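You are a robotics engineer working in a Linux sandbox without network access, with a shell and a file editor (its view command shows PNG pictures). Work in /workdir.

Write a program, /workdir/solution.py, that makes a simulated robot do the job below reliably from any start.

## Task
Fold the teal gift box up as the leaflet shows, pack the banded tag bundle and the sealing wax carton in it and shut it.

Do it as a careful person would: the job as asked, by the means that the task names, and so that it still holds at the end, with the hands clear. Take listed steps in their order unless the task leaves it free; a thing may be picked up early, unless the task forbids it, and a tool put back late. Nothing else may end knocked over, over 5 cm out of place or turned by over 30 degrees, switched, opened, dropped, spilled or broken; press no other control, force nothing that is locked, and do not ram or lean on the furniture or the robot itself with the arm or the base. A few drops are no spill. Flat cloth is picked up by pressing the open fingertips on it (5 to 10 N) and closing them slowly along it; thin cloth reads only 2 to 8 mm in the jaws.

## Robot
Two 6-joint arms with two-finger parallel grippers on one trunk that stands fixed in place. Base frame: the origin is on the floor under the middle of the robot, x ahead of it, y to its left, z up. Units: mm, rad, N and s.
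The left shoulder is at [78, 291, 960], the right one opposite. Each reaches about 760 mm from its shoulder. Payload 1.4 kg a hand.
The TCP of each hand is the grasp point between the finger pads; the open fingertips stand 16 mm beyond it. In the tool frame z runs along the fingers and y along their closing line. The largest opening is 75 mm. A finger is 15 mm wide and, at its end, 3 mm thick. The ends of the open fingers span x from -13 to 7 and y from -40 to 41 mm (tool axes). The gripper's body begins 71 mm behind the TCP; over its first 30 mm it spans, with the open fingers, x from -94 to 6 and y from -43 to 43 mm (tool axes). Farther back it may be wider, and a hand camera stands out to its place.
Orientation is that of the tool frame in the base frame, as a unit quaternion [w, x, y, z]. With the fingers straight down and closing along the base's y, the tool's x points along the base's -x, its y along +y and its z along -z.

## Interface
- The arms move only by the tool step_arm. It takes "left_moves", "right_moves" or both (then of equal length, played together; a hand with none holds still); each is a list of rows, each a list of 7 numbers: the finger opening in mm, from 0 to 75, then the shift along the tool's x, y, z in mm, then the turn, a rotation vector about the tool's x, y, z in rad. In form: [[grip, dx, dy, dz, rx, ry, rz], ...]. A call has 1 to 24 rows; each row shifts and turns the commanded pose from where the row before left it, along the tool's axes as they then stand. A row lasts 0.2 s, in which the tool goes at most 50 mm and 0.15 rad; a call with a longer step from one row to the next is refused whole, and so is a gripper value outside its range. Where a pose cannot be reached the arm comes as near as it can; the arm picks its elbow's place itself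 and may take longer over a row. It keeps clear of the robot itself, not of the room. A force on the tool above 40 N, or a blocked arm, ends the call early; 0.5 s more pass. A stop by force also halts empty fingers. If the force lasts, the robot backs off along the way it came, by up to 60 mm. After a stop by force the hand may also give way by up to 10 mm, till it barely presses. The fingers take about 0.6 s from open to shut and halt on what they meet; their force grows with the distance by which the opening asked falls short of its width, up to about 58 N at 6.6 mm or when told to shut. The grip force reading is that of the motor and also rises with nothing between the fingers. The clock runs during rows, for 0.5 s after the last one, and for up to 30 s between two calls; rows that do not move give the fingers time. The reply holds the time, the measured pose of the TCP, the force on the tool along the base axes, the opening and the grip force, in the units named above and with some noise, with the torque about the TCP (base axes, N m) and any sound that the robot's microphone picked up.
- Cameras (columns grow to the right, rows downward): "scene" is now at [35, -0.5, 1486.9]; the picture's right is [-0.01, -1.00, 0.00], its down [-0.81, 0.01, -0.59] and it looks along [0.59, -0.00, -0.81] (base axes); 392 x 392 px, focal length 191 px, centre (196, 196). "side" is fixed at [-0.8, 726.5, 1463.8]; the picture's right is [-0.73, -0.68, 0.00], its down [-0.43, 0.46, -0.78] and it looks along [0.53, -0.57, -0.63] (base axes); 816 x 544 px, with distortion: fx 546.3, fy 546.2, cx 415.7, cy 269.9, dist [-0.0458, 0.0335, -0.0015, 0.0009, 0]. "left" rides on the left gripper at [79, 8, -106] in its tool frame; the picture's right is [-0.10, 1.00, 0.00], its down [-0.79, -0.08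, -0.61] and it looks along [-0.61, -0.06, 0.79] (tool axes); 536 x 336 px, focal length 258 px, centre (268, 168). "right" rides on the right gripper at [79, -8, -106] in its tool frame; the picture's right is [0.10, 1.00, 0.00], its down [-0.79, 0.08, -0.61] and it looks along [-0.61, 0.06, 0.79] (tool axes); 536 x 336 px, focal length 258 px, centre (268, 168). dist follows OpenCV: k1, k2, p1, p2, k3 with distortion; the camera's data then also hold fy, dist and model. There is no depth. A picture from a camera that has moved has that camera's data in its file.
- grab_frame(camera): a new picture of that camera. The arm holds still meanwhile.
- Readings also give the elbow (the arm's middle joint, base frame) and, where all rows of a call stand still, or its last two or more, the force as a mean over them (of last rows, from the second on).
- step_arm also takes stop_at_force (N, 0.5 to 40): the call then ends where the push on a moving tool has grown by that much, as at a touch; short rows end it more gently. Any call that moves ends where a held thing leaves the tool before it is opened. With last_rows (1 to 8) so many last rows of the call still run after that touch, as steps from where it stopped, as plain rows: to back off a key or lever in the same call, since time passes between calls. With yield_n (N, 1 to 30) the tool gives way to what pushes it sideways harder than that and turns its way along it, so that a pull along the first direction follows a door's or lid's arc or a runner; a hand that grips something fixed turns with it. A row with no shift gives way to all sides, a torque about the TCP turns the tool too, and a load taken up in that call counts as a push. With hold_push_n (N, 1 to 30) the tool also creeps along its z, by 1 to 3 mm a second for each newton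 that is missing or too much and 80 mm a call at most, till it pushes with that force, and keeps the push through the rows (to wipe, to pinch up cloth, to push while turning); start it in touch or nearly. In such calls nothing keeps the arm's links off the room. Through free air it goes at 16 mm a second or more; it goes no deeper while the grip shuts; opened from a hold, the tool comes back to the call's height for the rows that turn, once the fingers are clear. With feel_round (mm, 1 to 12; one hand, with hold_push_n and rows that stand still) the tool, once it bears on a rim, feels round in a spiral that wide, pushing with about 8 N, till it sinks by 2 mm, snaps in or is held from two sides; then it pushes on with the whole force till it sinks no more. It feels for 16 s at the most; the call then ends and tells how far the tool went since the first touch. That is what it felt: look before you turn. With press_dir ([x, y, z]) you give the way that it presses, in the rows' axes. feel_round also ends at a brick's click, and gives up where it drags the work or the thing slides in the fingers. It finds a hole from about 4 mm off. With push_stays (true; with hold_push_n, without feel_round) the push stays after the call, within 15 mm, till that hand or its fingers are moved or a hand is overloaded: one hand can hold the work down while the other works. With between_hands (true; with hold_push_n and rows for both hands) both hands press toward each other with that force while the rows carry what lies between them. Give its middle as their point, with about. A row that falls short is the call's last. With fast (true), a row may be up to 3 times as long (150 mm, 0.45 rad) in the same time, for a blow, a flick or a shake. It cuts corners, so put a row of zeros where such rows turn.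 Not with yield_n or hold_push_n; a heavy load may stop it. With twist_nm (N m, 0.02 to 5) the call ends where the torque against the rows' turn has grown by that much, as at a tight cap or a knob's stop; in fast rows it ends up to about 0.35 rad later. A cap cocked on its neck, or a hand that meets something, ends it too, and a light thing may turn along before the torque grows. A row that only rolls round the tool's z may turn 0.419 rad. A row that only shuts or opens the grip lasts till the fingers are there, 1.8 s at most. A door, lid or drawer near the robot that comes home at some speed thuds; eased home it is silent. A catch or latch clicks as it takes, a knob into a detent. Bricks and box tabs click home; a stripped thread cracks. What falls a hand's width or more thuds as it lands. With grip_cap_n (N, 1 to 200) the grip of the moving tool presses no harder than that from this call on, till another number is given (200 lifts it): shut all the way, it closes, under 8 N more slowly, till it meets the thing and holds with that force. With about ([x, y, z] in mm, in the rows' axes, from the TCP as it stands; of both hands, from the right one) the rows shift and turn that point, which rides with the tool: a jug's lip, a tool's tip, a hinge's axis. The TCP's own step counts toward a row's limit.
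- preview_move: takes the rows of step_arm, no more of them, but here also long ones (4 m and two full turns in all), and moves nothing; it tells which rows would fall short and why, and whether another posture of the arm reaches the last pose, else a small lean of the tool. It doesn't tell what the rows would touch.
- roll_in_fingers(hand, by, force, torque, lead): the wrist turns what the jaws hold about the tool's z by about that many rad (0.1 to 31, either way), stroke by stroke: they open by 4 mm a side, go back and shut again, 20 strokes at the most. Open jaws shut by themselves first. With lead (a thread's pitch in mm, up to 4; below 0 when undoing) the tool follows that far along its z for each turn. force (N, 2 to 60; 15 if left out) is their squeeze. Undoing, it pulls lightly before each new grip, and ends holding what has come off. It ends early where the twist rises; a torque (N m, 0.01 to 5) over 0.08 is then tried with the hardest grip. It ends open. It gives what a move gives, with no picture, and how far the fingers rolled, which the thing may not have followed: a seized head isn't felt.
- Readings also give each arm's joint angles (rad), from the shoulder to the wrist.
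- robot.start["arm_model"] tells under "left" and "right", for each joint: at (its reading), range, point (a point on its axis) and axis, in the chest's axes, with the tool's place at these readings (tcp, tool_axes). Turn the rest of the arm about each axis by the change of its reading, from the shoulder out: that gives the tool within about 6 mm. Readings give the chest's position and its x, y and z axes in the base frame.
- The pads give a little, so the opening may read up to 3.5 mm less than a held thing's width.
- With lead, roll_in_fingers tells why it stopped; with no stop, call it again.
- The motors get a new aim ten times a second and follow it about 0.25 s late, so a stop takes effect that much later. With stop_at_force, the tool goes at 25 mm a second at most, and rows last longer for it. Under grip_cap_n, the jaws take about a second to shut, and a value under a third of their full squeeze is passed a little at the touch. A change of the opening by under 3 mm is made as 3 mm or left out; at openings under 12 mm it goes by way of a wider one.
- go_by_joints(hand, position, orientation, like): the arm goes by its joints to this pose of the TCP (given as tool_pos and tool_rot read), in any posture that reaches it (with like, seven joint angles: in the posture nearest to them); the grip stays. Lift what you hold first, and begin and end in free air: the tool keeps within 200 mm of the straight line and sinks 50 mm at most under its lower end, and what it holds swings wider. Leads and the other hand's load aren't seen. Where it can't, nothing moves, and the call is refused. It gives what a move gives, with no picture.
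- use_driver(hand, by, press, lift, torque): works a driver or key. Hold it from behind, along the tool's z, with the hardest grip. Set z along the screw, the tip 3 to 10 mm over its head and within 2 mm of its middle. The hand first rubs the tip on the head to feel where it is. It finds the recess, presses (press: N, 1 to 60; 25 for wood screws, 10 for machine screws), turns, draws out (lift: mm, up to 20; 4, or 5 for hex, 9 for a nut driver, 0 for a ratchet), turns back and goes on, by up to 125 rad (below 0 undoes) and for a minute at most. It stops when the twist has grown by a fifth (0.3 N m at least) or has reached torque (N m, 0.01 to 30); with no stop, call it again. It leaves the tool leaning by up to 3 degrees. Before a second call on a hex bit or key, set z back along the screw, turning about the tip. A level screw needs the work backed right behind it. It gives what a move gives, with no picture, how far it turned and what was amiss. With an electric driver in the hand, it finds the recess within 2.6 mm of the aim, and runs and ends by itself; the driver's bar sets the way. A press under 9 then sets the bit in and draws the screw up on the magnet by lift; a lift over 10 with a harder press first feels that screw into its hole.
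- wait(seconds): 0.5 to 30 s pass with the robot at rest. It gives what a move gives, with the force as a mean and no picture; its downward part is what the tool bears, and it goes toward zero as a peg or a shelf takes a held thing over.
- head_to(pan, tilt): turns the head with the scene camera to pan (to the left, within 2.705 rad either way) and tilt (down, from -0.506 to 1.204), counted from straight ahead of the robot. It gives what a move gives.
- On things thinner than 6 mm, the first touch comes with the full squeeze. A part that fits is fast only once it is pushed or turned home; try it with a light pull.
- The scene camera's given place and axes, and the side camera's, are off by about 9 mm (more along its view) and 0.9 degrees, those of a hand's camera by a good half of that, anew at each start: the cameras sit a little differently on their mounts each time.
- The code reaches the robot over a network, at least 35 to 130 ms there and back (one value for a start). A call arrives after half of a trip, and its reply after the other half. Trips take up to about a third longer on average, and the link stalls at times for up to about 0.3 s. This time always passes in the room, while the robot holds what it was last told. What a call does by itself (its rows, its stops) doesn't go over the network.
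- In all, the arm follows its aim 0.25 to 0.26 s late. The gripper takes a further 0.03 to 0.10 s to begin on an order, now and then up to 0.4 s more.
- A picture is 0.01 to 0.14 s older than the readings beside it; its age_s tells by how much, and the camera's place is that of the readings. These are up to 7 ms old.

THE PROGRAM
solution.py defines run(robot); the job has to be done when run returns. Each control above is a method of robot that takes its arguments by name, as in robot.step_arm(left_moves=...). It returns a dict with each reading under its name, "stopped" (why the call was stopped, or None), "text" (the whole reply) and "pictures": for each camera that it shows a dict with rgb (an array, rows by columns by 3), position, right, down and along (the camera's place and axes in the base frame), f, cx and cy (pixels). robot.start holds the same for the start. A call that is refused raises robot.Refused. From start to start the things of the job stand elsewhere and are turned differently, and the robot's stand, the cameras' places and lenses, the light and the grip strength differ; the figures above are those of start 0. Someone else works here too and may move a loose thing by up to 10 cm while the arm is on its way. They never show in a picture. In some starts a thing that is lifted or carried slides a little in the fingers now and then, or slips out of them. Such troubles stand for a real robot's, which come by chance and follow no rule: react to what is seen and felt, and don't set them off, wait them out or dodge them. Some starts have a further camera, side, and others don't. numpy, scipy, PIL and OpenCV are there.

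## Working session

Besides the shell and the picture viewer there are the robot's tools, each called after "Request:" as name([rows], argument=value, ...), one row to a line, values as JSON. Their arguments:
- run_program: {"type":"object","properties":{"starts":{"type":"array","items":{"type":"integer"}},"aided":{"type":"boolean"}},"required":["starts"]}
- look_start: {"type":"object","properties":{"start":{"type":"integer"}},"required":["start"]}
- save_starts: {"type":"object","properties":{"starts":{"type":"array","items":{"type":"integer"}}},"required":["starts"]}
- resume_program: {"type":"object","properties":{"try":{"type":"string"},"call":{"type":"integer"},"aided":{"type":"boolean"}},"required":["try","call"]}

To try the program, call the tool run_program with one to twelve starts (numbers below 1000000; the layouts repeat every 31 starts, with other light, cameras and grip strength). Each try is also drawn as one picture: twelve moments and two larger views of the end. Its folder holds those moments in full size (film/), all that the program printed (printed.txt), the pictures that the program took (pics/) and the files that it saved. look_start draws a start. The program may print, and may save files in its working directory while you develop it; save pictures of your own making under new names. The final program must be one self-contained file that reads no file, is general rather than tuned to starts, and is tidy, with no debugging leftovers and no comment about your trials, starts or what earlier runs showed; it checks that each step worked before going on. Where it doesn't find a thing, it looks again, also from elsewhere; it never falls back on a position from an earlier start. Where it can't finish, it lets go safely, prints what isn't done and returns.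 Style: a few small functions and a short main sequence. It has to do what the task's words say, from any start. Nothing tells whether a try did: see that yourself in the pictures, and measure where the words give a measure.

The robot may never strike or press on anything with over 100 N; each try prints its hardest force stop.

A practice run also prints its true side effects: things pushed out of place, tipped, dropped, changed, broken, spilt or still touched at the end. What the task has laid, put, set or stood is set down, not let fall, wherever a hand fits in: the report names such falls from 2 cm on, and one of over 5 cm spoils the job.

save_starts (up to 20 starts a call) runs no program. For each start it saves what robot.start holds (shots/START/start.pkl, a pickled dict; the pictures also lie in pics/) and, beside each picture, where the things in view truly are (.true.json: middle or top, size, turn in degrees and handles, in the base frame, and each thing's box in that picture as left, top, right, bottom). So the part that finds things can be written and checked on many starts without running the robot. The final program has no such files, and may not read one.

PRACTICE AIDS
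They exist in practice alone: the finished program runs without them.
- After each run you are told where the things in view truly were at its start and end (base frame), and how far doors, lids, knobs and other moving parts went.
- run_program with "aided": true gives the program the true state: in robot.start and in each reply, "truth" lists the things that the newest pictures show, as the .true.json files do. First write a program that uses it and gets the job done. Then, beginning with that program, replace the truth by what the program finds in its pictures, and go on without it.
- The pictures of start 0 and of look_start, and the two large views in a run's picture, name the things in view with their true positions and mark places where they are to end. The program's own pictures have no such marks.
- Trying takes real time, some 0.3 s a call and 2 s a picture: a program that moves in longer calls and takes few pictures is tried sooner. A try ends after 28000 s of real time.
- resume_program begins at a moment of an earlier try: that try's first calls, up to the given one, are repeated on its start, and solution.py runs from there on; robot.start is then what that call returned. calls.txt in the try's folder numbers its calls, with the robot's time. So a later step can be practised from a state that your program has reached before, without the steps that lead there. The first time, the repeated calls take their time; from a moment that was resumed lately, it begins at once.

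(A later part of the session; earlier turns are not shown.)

```bash
cd /workdir; ls; wc -l src/*.py; cp -r src old/src_061
```

```text
__pycache__
dev
old
pics
runs
shots
solution.py
src
start0
v
   198 src/a_geo.py
    89 src/b_box.py
   336 src/c_see.py
   287 src/d_move.py
    99 src/e_find.py
   285 src/f_plan.py
   226 src/g_fold.py
   190 src/h_front.py
   194 src/i_pack.py
   164 src/j_shut.py
    84 src/k_main.py
  2152 total
```

```bash
cd /workdir; cat src/a_geo.py src/b_box.py src/g_fold.py
```

```text
"""Fold the teal mailer box, pack the tag bundle and the wax carton in it, and shut it.

Lengths are in mm, angles in degrees unless they are joint angles or rotation vectors.
The box's frame lies on the table under the middle of its base: u (x) runs from the near
side to the far side, v (y) from the front wall to the lid, z up.
"""
from contextlib import suppress
from functools import lru_cache
from itertools import product

import cv2
import numpy as np
from numpy.linalg import inv, norm
from scipy.ndimage import binary_opening, distance_transform_edt, gaussian_filter, map_coordinates, maximum_filter

LEFT, RIGHT = 'left', 'right'
HANDS = (LEFT, RIGHT)
OTHER = {LEFT: RIGHT, RIGHT: LEFT}
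TABLE = 750.


class Trouble(Exception):
    """A step that could not be done."""


# ---------------------------------------------------------------- geometry

def vec(*a):
    return np.array(a, float)


def rot(v):
    return cv2.Rodrigues(np.array(v, float))[0]


def rotvec(R):
    return cv2.Rodrigues(np.ascontiguousarray(R))[0].ravel()


def sin(a):
    return np.sin(np.radians(a))


def cos(a):
    return np.cos(np.radians(a))


def spin(angles, axis):
    """Turns by any array of angles (rad) about one axis."""
    K, a = np.cross(np.eye(3), axis), np.asarray(angles)[..., None, None]
    return np.eye(3) + np.sin(a) * K + (1 - np.cos(a)) * (K @ K)


def pose(p=(0, 0, 0), R=np.eye(3)):
    T = np.zeros((*R.shape[:-2], 4, 4))
    T[..., :3, :3], T[..., :3, 3], T[..., 3, 3] = R, p, 1
    return T


def nudge(six):
    return pose(six[:3], rot(six[3:]))


def flat_pose(x, y, yaw, z=TABLE):
    return pose(np.stack(np.broadcast_arrays(x, y, z), -1), spin(np.radians(yaw), (0, 0, 1)))


def apply(T, points):
    points = np.asarray(points, float)
    if points.ndim == 1:
        return T[..., :3, :3] @ points + T[..., :3, 3]
    return points @ T[..., :3, :3].swapaxes(-1, -2) + T[..., None, :3, 3]


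def leaning(lean, toward):
    """The turn that swings downward fingers by `lean` toward the heading `toward`."""
    return rot(np.radians(lean) * vec(sin(toward), -cos(toward), 0))


def hand_axes(closing, lean=0, toward=0, pitch=0):
    """Fingers down with the tool's y along the heading `closing`, pitched about that line, then leant."""
    down = rot((0, 0, np.radians(closing - 90))) @ np.diag([-1., 1, -1])
    return leaning(lean, toward) @ down @ rot((0, np.radians(pitch), 0))


# ---------------------------------------------------------------- the arms

TIP = 16.
FINGERTIPS = (0, 0, TIP)
STICTION = vec(4, 10, 8, 6, 6, 5) / 1000        # rad by which each joint trails its aim
STIFFNESS = vec(80, 80, 80, 10, 10, 10)         # N m per rad
LOW = vec(-2.583, -1.536, .035, -1.536, .035, -2.059)
HIGH = vec(3.019, 2.059, 3.054, 1.536, 3.107, 2.059)
SIDE = {LEFT: 1, RIGHT: -1}
SHOULDER = {h: vec(60, 300 * SIDE[h], 960) for h in HANDS}
LINKS = np.array([(20, 0, 0), (0, 0, 264), (-60, 0, 245), (0, 0, 73.9), (0, 0, 0), (44, 0, 166.4)])


def chain(hand, q):
    """The place and axis of each joint, and the tool's pose. Like all that follows, it takes many postures at once."""
    axes = np.array([(0, 0, -SIDE[hand]), (0, 1, 0), (0, 1, 0), (0, 1, 0), (-SIDE[hand], 0, 0), (0, 0, -SIDE[hand])], float)
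    p, R, places, lines = SHOULDER[hand] + 0 * q[..., :3], np.eye(3), [], []
    for j, (axis, link) in enumerate(zip(axes, LINKS)):
        R = R @ spin(q[..., j] - np.pi / 2 * (j == 4), axis)
        places.append(p)
        lines.append(R @ axis)
        p = p + R @ link
    return np.stack(places, -2), np.stack(lines, -2), pose(p, R)


def forward(hand, q):
    return chain(hand, q)[2]


def backward(hand, T):
    """The joint angles for a pose of the tool."""
    wx, wy, wz = np.moveaxis(apply(T, -LINKS[5]) - SHOULDER[hand], -1, 0)
    heading = np.arctan2(wy, wx)
    M = np.moveaxis(spin(-heading, (0, 0, 1)) @ T[..., :3, :3], (-2, -1), (0, 1))
    pitch = np.arctan2(M[0, 2], M[2, 2]) % (2 * np.pi)
    x, z = np.hypot(wx, wy) - 20 - 73.9 * np.sin(pitch), wz - 73.9 * np.cos(pitch)
    upper, fore = 264, np.hypot(60, 245)
    bend = np.arccos(np.clip((x * x + z * z - upper ** 2 - fore ** 2) / (2 * upper * fore), -1, 1))
    shoulder = np.arctan2(x, z) - np.arctan2(fore * np.sin(bend), upper + fore * np.cos(bend))
    elbow = bend + np.arctan2(60, 245)
    return np.stack([-SIDE[hand] * heading, shoulder, elbow, pitch - shoulder - elbow,
                     np.pi / 2 + SIDE[hand] * np.arcsin(np.clip(M[1, 2], -1, 1)), -SIDE[hand] * np.arctan2(M[1, 0], M[1, 1])], -1)


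def joint_room(q):
    """How far (rad) the joints are from their stops and the arm from being stretched out."""
    return np.minimum(np.minimum(q - LOW, HIGH - q).min(-1), (q[..., 2] - .5) / 2)


def turned(T, vectors):
    return (T[..., :3, :3] @ np.asarray(vectors, float)[..., None])[..., 0]


def pushing(hand, q, point, force):
    """The joint angles to ask for so that a point of the tool, staying where it is at q, pushes with that force."""
    places, lines, T = chain(hand, q)
    levers = (turned(T, point) + T[..., :3, 3])[..., None, :] - places
    return q + (np.cross(lines, levers) * force[..., None, :]).sum(-1) / 1000 / STIFFNESS


def weight_torques(hand, q):
    """Roughly what the arm's weight asks of its joints (N m)."""
    places, lines, T = chain(hand, q)
    middles = np.stack([(places[..., 1, :] + places[..., 2, :]) / 2, (places[..., 2, :] + places[..., 3, :]) / 2,
                        places[..., 4, :], apply(T, (-44, 0, -71))], -2)
    borne = np.triu(np.tile(vec(1.2, 1, .5, .7) * .00981, (3, 1)))
    return -np.cross(lines[..., 1:4, :], borne @ middles - borne.sum(1)[:, None] * places[..., 1:4, :])[..., 2]


@lru_cache(None)
def hand_balls(opening, coarse=False):
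    """Balls (x, y, z, radius) in the tool's frame that fill the hand and its camera."""
    balls = [(x, y, -86, 17) for x in (-79, -56, -33, -10) for y in (-28, 0, 28)] + [(x, y, -79, 8) for x in (-86, -2) for y in (-35, 35)]
    balls += [(-44, 0, z, 33) for z in (-115, -140, -166)] + [(x, 0, -115, 9) for x in range(0, 80, 15)] + [(88, 0, -117, 22)]
    slices = ((14, -7, 3), (8, -12, 4), (0, -18, 5), (-10, -25, 7), (-22, -33, 10), (-35, -42, 16), (-48, -52, 20), (-62, -60, 20))
    for z, rear, thick in slices[::2] if coarse else slices:
        r = thick / 2 + .5
        for x, side in product(np.linspace(rear + r, 7.5 - r, 2 if coarse else max(2, int((7 - rear) / max(thick, 6)) + 1)), (-1, 1)):
            balls.append((x, side * (opening + thick) / 2, z, r))
    return np.array(balls, float)


def with_radii(points, radii):
    return np.concatenate([points, np.broadcast_to(radii, points.shape[:-1])[..., None]], -1)


def moved(T, balls):
    return with_radii(apply(T, balls[:, :3]), balls[:, 3])


def arm_balls(hand, q, opening, coarse=True):
    """Balls in the base frame that fill the whole arm: 7 for the upper arm, 9 for forearm and wrist, then the hand."""
    places, lines, T = chain(hand, q)
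    _, shoulder, elbow, wrist, yaw, _ = np.moveaxis(places, -2, 0)
    along, across = (wrist - elbow) / np.hypot(60, 245), lines[..., 2, :]
    bent = elbow + 36 * along + 50 * np.cross(along, across)
    links = [a + (b - a) * t for a, b in ((shoulder, elbow), (bent, wrist)) for t in np.linspace(0, 1, 7)]
    links = np.stack([*links, wrist, yaw + 40 * np.cross(yaw - wrist, across) / 73.9], -2)
    return np.concatenate([with_radii(links, [37] * 14 + [42, 36]), moved(T, hand_balls(round(opening), coarse))], -2)


def gap(a, b):
    """The least distance between two sets of balls."""
    squares = (a[..., :3] ** 2).sum(-1)[..., None] + (b[..., :3] ** 2).sum(-1)[..., None, :] - 2 * a[..., :3] @ b[..., :3].swapaxes(-1, -2)
    return (np.sqrt(abs(squares)) - a[..., :, None, 3] - b[..., None, :, 3]).min((-1, -2))


def body_room(hand, balls):
    """By how much an arm keeps more than the needed distance from the robot's platform and from itself."""
    x, y, z, r = np.moveaxis(balls[..., 14:, :], -1, 0)
    platform = norm(np.maximum([x - 156, abs(y) - 412, abs(z - 826) - 34], 0), axis=0) - r
    foot, hand_part = np.array([(*SHOULDER[hand][:2], z, 45) for z in (880, 920, 960)]), balls[..., 16:, :]
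    return np.minimum(platform.min(-1) - 22, np.minimum(gap(hand_part, balls[..., :7, :]), gap(hand_part, foot)) - 20)


# ---------------------------------------------------------------- the blank

HALF = 1.4          # half the card's thickness
SET = .55           # the share of a fold that a crease keeps


def mirrored(outline):
    return [(-u, v) for u, v in outline][::-1]


def make_panels():
    """For each panel: its parent, a point of its crease, the crease's direction and its outline, all lying flat."""
    def both(half):
        return half + mirrored(half)
    panels = {'base': (None, None, None, both([(94, -86.6), (94, 86.6)])),
              'front': ('base', (0, -86.6), (-1, 0), both([(95, -137.6), (95, -86.6)])),
              'top': ('front', (0, -137.6), (-1, 0), both([(91.5, -144.3), (91.5, -137.6)])),
              'inner': ('top', (0, -144.3), (-1, 0), both([(88, -192), (91, -144.3)])),
              'back': ('base', (0, 86.6), (1, 0), both([(94, 86.6), (94, 137.6)])),
              'lid': ('back', (0, 137.6), (1, 0), both([(89.6, 137.6), (89.6, 300.6)])),
              'flap': ('lid', (0, 300.6), (1, 0), both([(85, 300.6), (73, 343)]))}
    ear = [(98, 83.3), (143.3, 83.3), (143.3, 121), (133.5, 141.3), (98, 141.3)]
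    wing = [(89.6, 144), (101, 148), (113, 159), (124, 175), (132.5, 192), (132.5, 277), (89.6, 294)]
    for side, s, put in (('far', 1, list), ('near', -1, mirrored)):
        panels[side] = ('base', (94 * s, 0), (0, -s), put([(94, -83.3), (145.2, -83.3), (145.2, 83.3), (94, 83.3)]))
        panels[side + ' front ear'] = (side, (0, -83.3), (-1, 0), put([(u, -v) for u, v in ear][::-1]))
        panels[side + ' back ear'] = (side, (0, 83.3), (1, 0), put(ear))
        panels[side + ' wing'] = ('lid', (89.6 * s, 0), (0, -s), put(wing))
        panels[side + ' tab'] = ('inner', (0, -192), (-1, 0), put([(35, -195), (66, -195), (67.5, -192), (33.5, -192)]))
    return panels


PANELS = make_panels()
CREASES = [name for name in PANELS if name != 'base' and 'tab' not in name]


def panel_frames(angles):
    """For each panel the pose that takes its flat outline (at z = 0) to its place in the box's frame."""
    frames = {'base': pose((0, 0, HALF))}
    for name, (parent, point, axis, _) in PANELS.items():
        if parent:
            R, p = rot(np.radians(angles.get(name, 0)) * vec(*axis, 0)), vec(*point, 0)
            frames[name] = frames[parent] @ pose(p - R @ p, R)
    return frames


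def lineage(name):
    return [] if name == 'base' else [name] + lineage(PANELS[name][0])


def raised(points, z=0.):
    return np.c_[np.asarray(points, float)[:, :2], np.full(len(points), z)]


def edge_lines(outline):
    corners = np.array(outline, float)
    runs = np.roll(corners, -1, 0) - corners
    normals = np.c_[runs[:, 1], -runs[:, 0]] / norm(runs, axis=1)[:, None]
    return normals.T, (corners * normals).sum(1)


EDGES = {name: edge_lines(panel[3]) for name, panel in PANELS.items()}


def rim_samples(outline, step=5):
    """Points (u, v) along an outline, each with the outline's direction there and whether the card is cut there."""
    corners, samples = np.array(outline, float), []
    for a, b in zip(corners, np.roll(corners, -1, 0)):
        n, run = int(round(norm(b - a) / step)), (b - a) / norm(b - a)
        for point in a + (b - a) * (np.arange(n)[:, None] + .5) / n:
            beside = point + (run[1], -run[0])
            samples.append((*point, *run, not any((beside @ normals < levels).all() for normals, levels in EDGES.values())))
    return np.array(samples)


RIMS = {name: rim_samples(panel[3]) for name, panel in PANELS.items()}


def panel_gap(balls, frames, name):
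    """The distance between some balls and a panel, in the box's frame."""
    local, (normals, levels) = (balls[..., :3] - frames[name][:3, 3]) @ frames[name][:3, :3], EDGES[name]
    beside = np.maximum((local[..., :2] @ normals - levels).max(-1), 0)
    return (np.hypot(beside, np.maximum(abs(local[..., 2]) - HALF, 0)) - balls[..., 3]).min(-1)


def box_gap(balls, frames, skip=()):
    return np.min([panel_gap(balls, frames, name) for name in ('base', *CREASES) if name not in skip], 0)


# ---------------------------------------------------------------- creasing panels with one hand

# The crease's middle, the heading outward, the panel's length, the angle to fold to, and the angle that has to stay.
FOLDS = {'far': ((94, 0), 0, 51.2, 150, 78), 'near': ((-94, 0), 180, 51.2, 150, 78),
         'inner': ((0, -144.3), -90, 47.7, 92, 34), 'top': ((0, -137.6), -90, 54.4, 168, 82), 'flap': ((0, 300.6), 90, 42.4, 110, 55),
         'far wing': ((89.6, 235), 0, 42.9, 168, 87), 'near wing': ((-89.6, 235), 180, 42.9, 168, 87)}


DIP = -3.3          # the tilt at which both open fingertips should meet the table
PAIR = ('top', 'inner')


def bent(rig, name):
    """How far a panel stands up; the two creases at the top of the front wall count as one."""
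    angles = rig.belief.angles()
    return sum(angles[one] for one in (PAIR if name in PAIR else [name]))


def expect_all(rig, angles, spread):
    for name, angle in angles.items():
        rig.belief.expect(name, angle, spread)


def expect_bent(rig, name, angle, spread):
    if name not in PAIR:
        return rig.belief.expect(name, angle, spread)
    share = .5 if name == 'top' else .1
    expect_all(rig, {'top': angle * share}, 1 + .3 * share * angle)
    expect_all(rig, {'inner': angle * (1 - share)}, 6 + .35 * angle)
    rig.belief.learn(lambda x: x[Belief.ANGLE + CREASES.index('top'):][:2].sum(), angle, spread)
    rig.belief.loosen(('near', 'far', 'near front ear', 'far front ear'), 2)


def lift_aims(at, angle, length, goal, tilt, dip, most):
    """One finger pins the card inside the crease, the other clamps the panel's edge, and the hand tips about the first."""
    edge = length * cos(angle) + HALF * sin(angle)
    inset, dip = (min(67 - edge, most), dip) if angle < 12 else (min(69 - edge, 30), min(angle / 4 - 3, 3))
    wide, grip = min(75, inset + edge + 9), inset * cos(tilt) + length * max(cos(goal - tilt), 0) + HALF

    def pinned(tilt, force, grip=grip, pace=40, width=inset + edge):
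        return at(-inset, 2, tilt, width, -1, (0, -force), pace, grip)
    down = pinned(dip, 25, None, width=wide)
    return dict(above=[at(9 - inset, 70, 0, wide, -1)], land=[at(9 - inset, 28, dip, wide, -1), *landing(down)], level=still(down, 2),
                grip=still(pinned(dip, 25), 6),
                fold=[pinned(dip + 3, 25), pinned(tilt, 25, pace=22), *still(pinned(tilt, 25), 3)],
                free=[pinned(tilt, 22, 75), pinned(tilt - 5, 12, 75), at(-inset, 7, tilt - 10, 75, -1), at(-inset - 4, 70, 5, 75, -1)])


def overfold_aims(at, angle, length, goal):
    """One finger pins the card far inside the crease; the other draws the standing panel over, its tip on an arc."""
    inset = min(max(52, length + 3), 68 - length * cos(angle) - HALF * sin(angle))
    arc = [(inset + .58 * inset * cos(a) + HALF * sin(a), .58 * inset * sin(a) - HALF * cos(a) - HALF) for a in np.linspace(58, goal, 9)]
    arc = [(np.degrees(np.arctan2(z, x)), min(np.hypot(x, z), 75)) for x, z in arc]
    way = [tuple(np.array((3, 75)) * (1 - t) + np.array(arc[0]) * t) for t in (.33, .67)] + arc

    def pinned(tilt, width, force, pace=40):
        return at(-inset, 2, tilt, width, -1, (0, -force), pace, width - 1.5 * (force > 20 and width < 72))
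    return dict(above=[at(-inset, 70, 3, 75, -1)], land=landing(pinned(3, 75, 20)),
                fold=[pinned(*step, 21 + i, 15) for i, step in enumerate(way[:7])],
                more=[pinned(*step, 27, 25) for step in way[7:]] + still(pinned(*way[-1], 27), 13),
                free=[pinned(*way[7], 18), pinned(*way[4], 10), pinned(15, 75, 4), at(-inset, 10, 10, 75, -1), at(-inset, 70, 5, 75, -1)])


def scrape_aims(at, angle, length, tilt):
    """One finger pins the front wall. The other stands the inner wall up, then scrapes up from its foot, and so drags the strip
    between the two walls along: of two creases so close together, the first to give would take all of a plain fold."""
    edge = length * cos(angle) + HALF * sin(angle)
    inset, rocking = min(68 - edge, 30), np.clip(52 - angle, 0, 15)

    def pinned(tilt, width, force=25, pace=40, grip=inset * cos(tilt) + HALF):
        return at(-inset, 2, tilt, width, -1, (0, -force), pace, grip)
    down, foot = pinned(3, min(75, inset + max(edge, 8) + 9), grip=None), inset + 9
    closing = zip((0, .3, .6, .9, 1, 1, .7, .35, 0, 0, 0, 0), np.linspace(inset + max(edge, 9), foot, 12))
    end = pinned(tilt, .8 * inset)
    return dict(above=[down.eased(0, 0, 68)], land=landing(down),
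                grip=[pinned(3 + rocking * share, width, grip=foot - 3) for share, width in closing],
                fold=[pinned(6, foot), end.but(pace=22), *still(end, 4)],
                free=[pinned(tilt, 50, 22, grip=75), pinned(tilt - 5, 75, 12, grip=75), at(-inset, 7, tilt - 10, 75, -1), at(-inset - 4, 70, 5, 75, -1)])


def fold_move(rig, name):
    origin, heading, length, goal, _ = FOLDS[name]
    lifting = bent(rig, name) < 38 or name in PAIR

    def build(along, pitch, flip, less, dip=DIP):
        at, angle = across(origin, heading, along, pitch, flip), bent(rig, name)
        if name == 'top':
            return scrape_aims(at, angle, length, 44 - less)
        if lifting:
            return lift_aims(at, angle, length, goal, 44 - less, dip, 4.5 if name == 'inner' else 30)
        return overfold_aims(at, angle, length, goal)
    slides = (0, -15, 15) if 'wing' in name else (0, -25, 25) if name in PAIR else (0, -35, 35)
    touches = [other for other in PANELS if name in lineage(other)] + lineage(name)[1:2 + (name == 'inner')]
    return Move(rig, LEFT, build, touches, along=(slides, .0004), pitch=(range(-20, 21, 10), .003) if bent(rig, name) < 12 else PITCHES,
                flip=FLIPS, less=((0, 8, 15) if lifting else (0,), .002))


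def level(move, dip):
    """Tips the hand till the outer finger rests on the table too."""
    for _ in range(4):
        if dip != DIP:
            move.aims = move.build(**move.option, dip=dip)
            move.do('level')
        if move.rig.outer_share(move.hand, move.aims['level'][0]) > .1:
            return
        dip -= 1.2


def lift(move, before, misses):
    """Clamps a panel that is still low and tips it up; tells whether the stroke was completed."""
    if before < 12:
        level(move, DIP - misses % 3)
    squeeze = min(15 + 1.5 * misses, 19) if before < 28 else 26
    move.do('grip', grip_cap_n=min(squeeze - 2, 20))
    return move.do('fold', 'free', grip_cap_n=squeeze)


def scrape(move):
    """Scrapes only once the jaws have closed up to the foot of the wall."""
    for _ in range(3):
        move.do('grip', grip_cap_n=20)
        if move.rig.arms[move.hand].width < move.aims['grip'][-1].opening + 6:
            break
        move.aims['grip'] = move.aims['grip'][4:]
    return move.do('fold', 'free', grip_cap_n=28)


def fold(rig, name, wishes=list):
    """Folds a panel again and again till it stays far enough up."""
    origin, _, _, goal, enough = FOLDS[name]
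    misses = 0
    for cycle in range(14):
        before = bent(rig, name)
        if before > enough - 1.5 * misses * (before > enough - 8):
            return
        move = fold_move(rig, name)
        make_room(rig, [move], wishes, .02 if cycle else .05)
        move.begin()
        done = move.do('above', 'land', grip_cap_n=200)
        if done and 'grip' in move.aims:
            done = scrape(move) if name == 'top' else lift(move, before, misses)
            expect_bent(rig, name, min(1.2 * before + 18, SET * goal), 15)
        elif done:
            done = move.do('fold', 'more', 'free', grip_cap_n=45)
            expect_bent(rig, name, max(before, SET * goal), 12)
        if not done:
            rig.go({move.hand: [aim.eased() for aim in move.aims['free'][-2:]]}, grip_cap_n=200)
        sight(rig, move.hand, 7, 2.5)
        if name not in PAIR and rig.belief.doubt(name) > 3.4:
            rig.belief.loosen([name], 12)
            view_move(rig, move.hand, *origin, 115, 0).begin()
        misses += bent(rig, name) < before + 4
    if bent(rig, name) < enough - 8:
        raise Trouble(f'the {name} crease does not stay folded')


# ---------------------------------------------------------------- the ears

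EARS = {'front': (RIGHT, -1, 148, 76), 'back': (LEFT, 1, 160, 84)}      # the hand, the sign of v, the angle to fold to, the angle that has to stay


def ear_aims(frames, name, rest, steps, axes):
    """The edge of one open finger swings the ear in; then the jaws squeeze it toward the side wall."""
    side, t = PANELS[name][0], EARS[name.split()[1]][1]
    s, push, squeeze = 1 if side == 'far' else -1, [], []
    outer = np.sign(axes[0, 1]) * s
    point, balls = (0, -outer * 31, TIP), hand_balls(62)[BULK:]
    finger = (balls[balls[:, 1] * outer < 0, :3] - point) @ axes.T
    finger = finger[finger[:, 2] < 22]
    for angle in steps:
        along, inward = t * frames[angle][name][:3, 1], frames[angle][name][:3, 2]
        lead = finger[(finger @ (inward - .3 * along)).argmax()]
        aim, back = touching(frames[angle], name, (118 * s, t * (83.3 + 45 - lead @ along)), axes, 62, point)
        if not push:
            push.append(aim.shifted(*12 * back))
        if angle <= max(110, rest):
            push.append(aim.but(push=-back * 1.3 * np.clip(1.5 * (angle - rest), 0, .65 * angle + 8) / 45, pace=15))
            continue
        for _ in range(2):
            other = aim.balls()[BULK:][outer * hand_balls(round(aim.opening))[BULK:, 1] > 0]
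            width = np.clip(aim.opening - panel_gap(other, frames[angle], side), 4, 62)
            aim = aim.but(opening=width, point=(0, -outer * width / 2, TIP), pace=15)
        squeeze.append(aim)
    return dict(above=[push[0].shifted(0, 0, 52)], down=push[:1], push=push[1:], squeeze=squeeze + still(squeeze[-1], 10),
                free=[aim.eased() for aim in (*squeeze[::-1], *push[:0:-1][:2])] + [push[-2].eased(0, 0, 55)])


def ear_move(rig, name):
    (hand, t, last, _), s = EARS[name.split()[1]], 1 if 'far' in name else -1

    @lru_cache(None)
    def swung(angles):
        rest = dict(angles)[name]
        steps = [rest] + [a for a in (25, 50, 70, 90, 110, 122, 135, 148) if rest + 5 < a < last - 4] + [last]
        return {a: panel_frames({**dict(angles), name: a}) for a in steps}, rest, steps

    def build(flip, yaw, lean, pitch):
        frames, rest, steps = swung(tuple(rig.belief.angles().items()))
        return ear_aims(frames, name, rest, steps, hand_axes(180 - 180 * flip + yaw, lean, yaw, pitch))
    holder = press_move(rig, OTHER[hand], [(0, -45 * t), (-40 * s, -45 * t), (-40 * s, 0)], 13)
    return Move(rig, hand, build, (name, PANELS[name][0]), holder=holder, flip=((0, 1), .02 * (t < 0)), yaw=((0, -22, 22), .001),
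                lean=((0, -10, 12), .002), pitch=((0, -15, 15, -30, 30), .0015))


def fold_ears(rig, names, wishes=list):
    for name in names:
        (_, _, last, enough), side, tried = EARS[name.split()[1]], PANELS[name][0], []
        for attempt in range(4):
            if rig.belief.angles()[name] > enough - 2 * attempt:
                break
            move = ear_move(rig, name)
            move.costs[tried] += .03
            make_room(rig, [move], wishes, .02 - .03 * attempt)
            move.begin()
            tried.append(move.number)
            move.do('above', 'down', 'push', 'squeeze', grip_cap_n=14)
            reached = move.lag('squeeze') < 10
            move.let_go()
            rig.belief.expect(name, SET * last if reached else rig.belief.angles()[name], 14 if reached else 25)
            rig.belief.expect(side, rig.belief.angles()[side], 3)
            move.holder.let_go()
            sight(rig, move.hand)
        if rig.belief.angles()[name] < enough - 10:
            raise Trouble(f'the {name} does not stay folded in')
```

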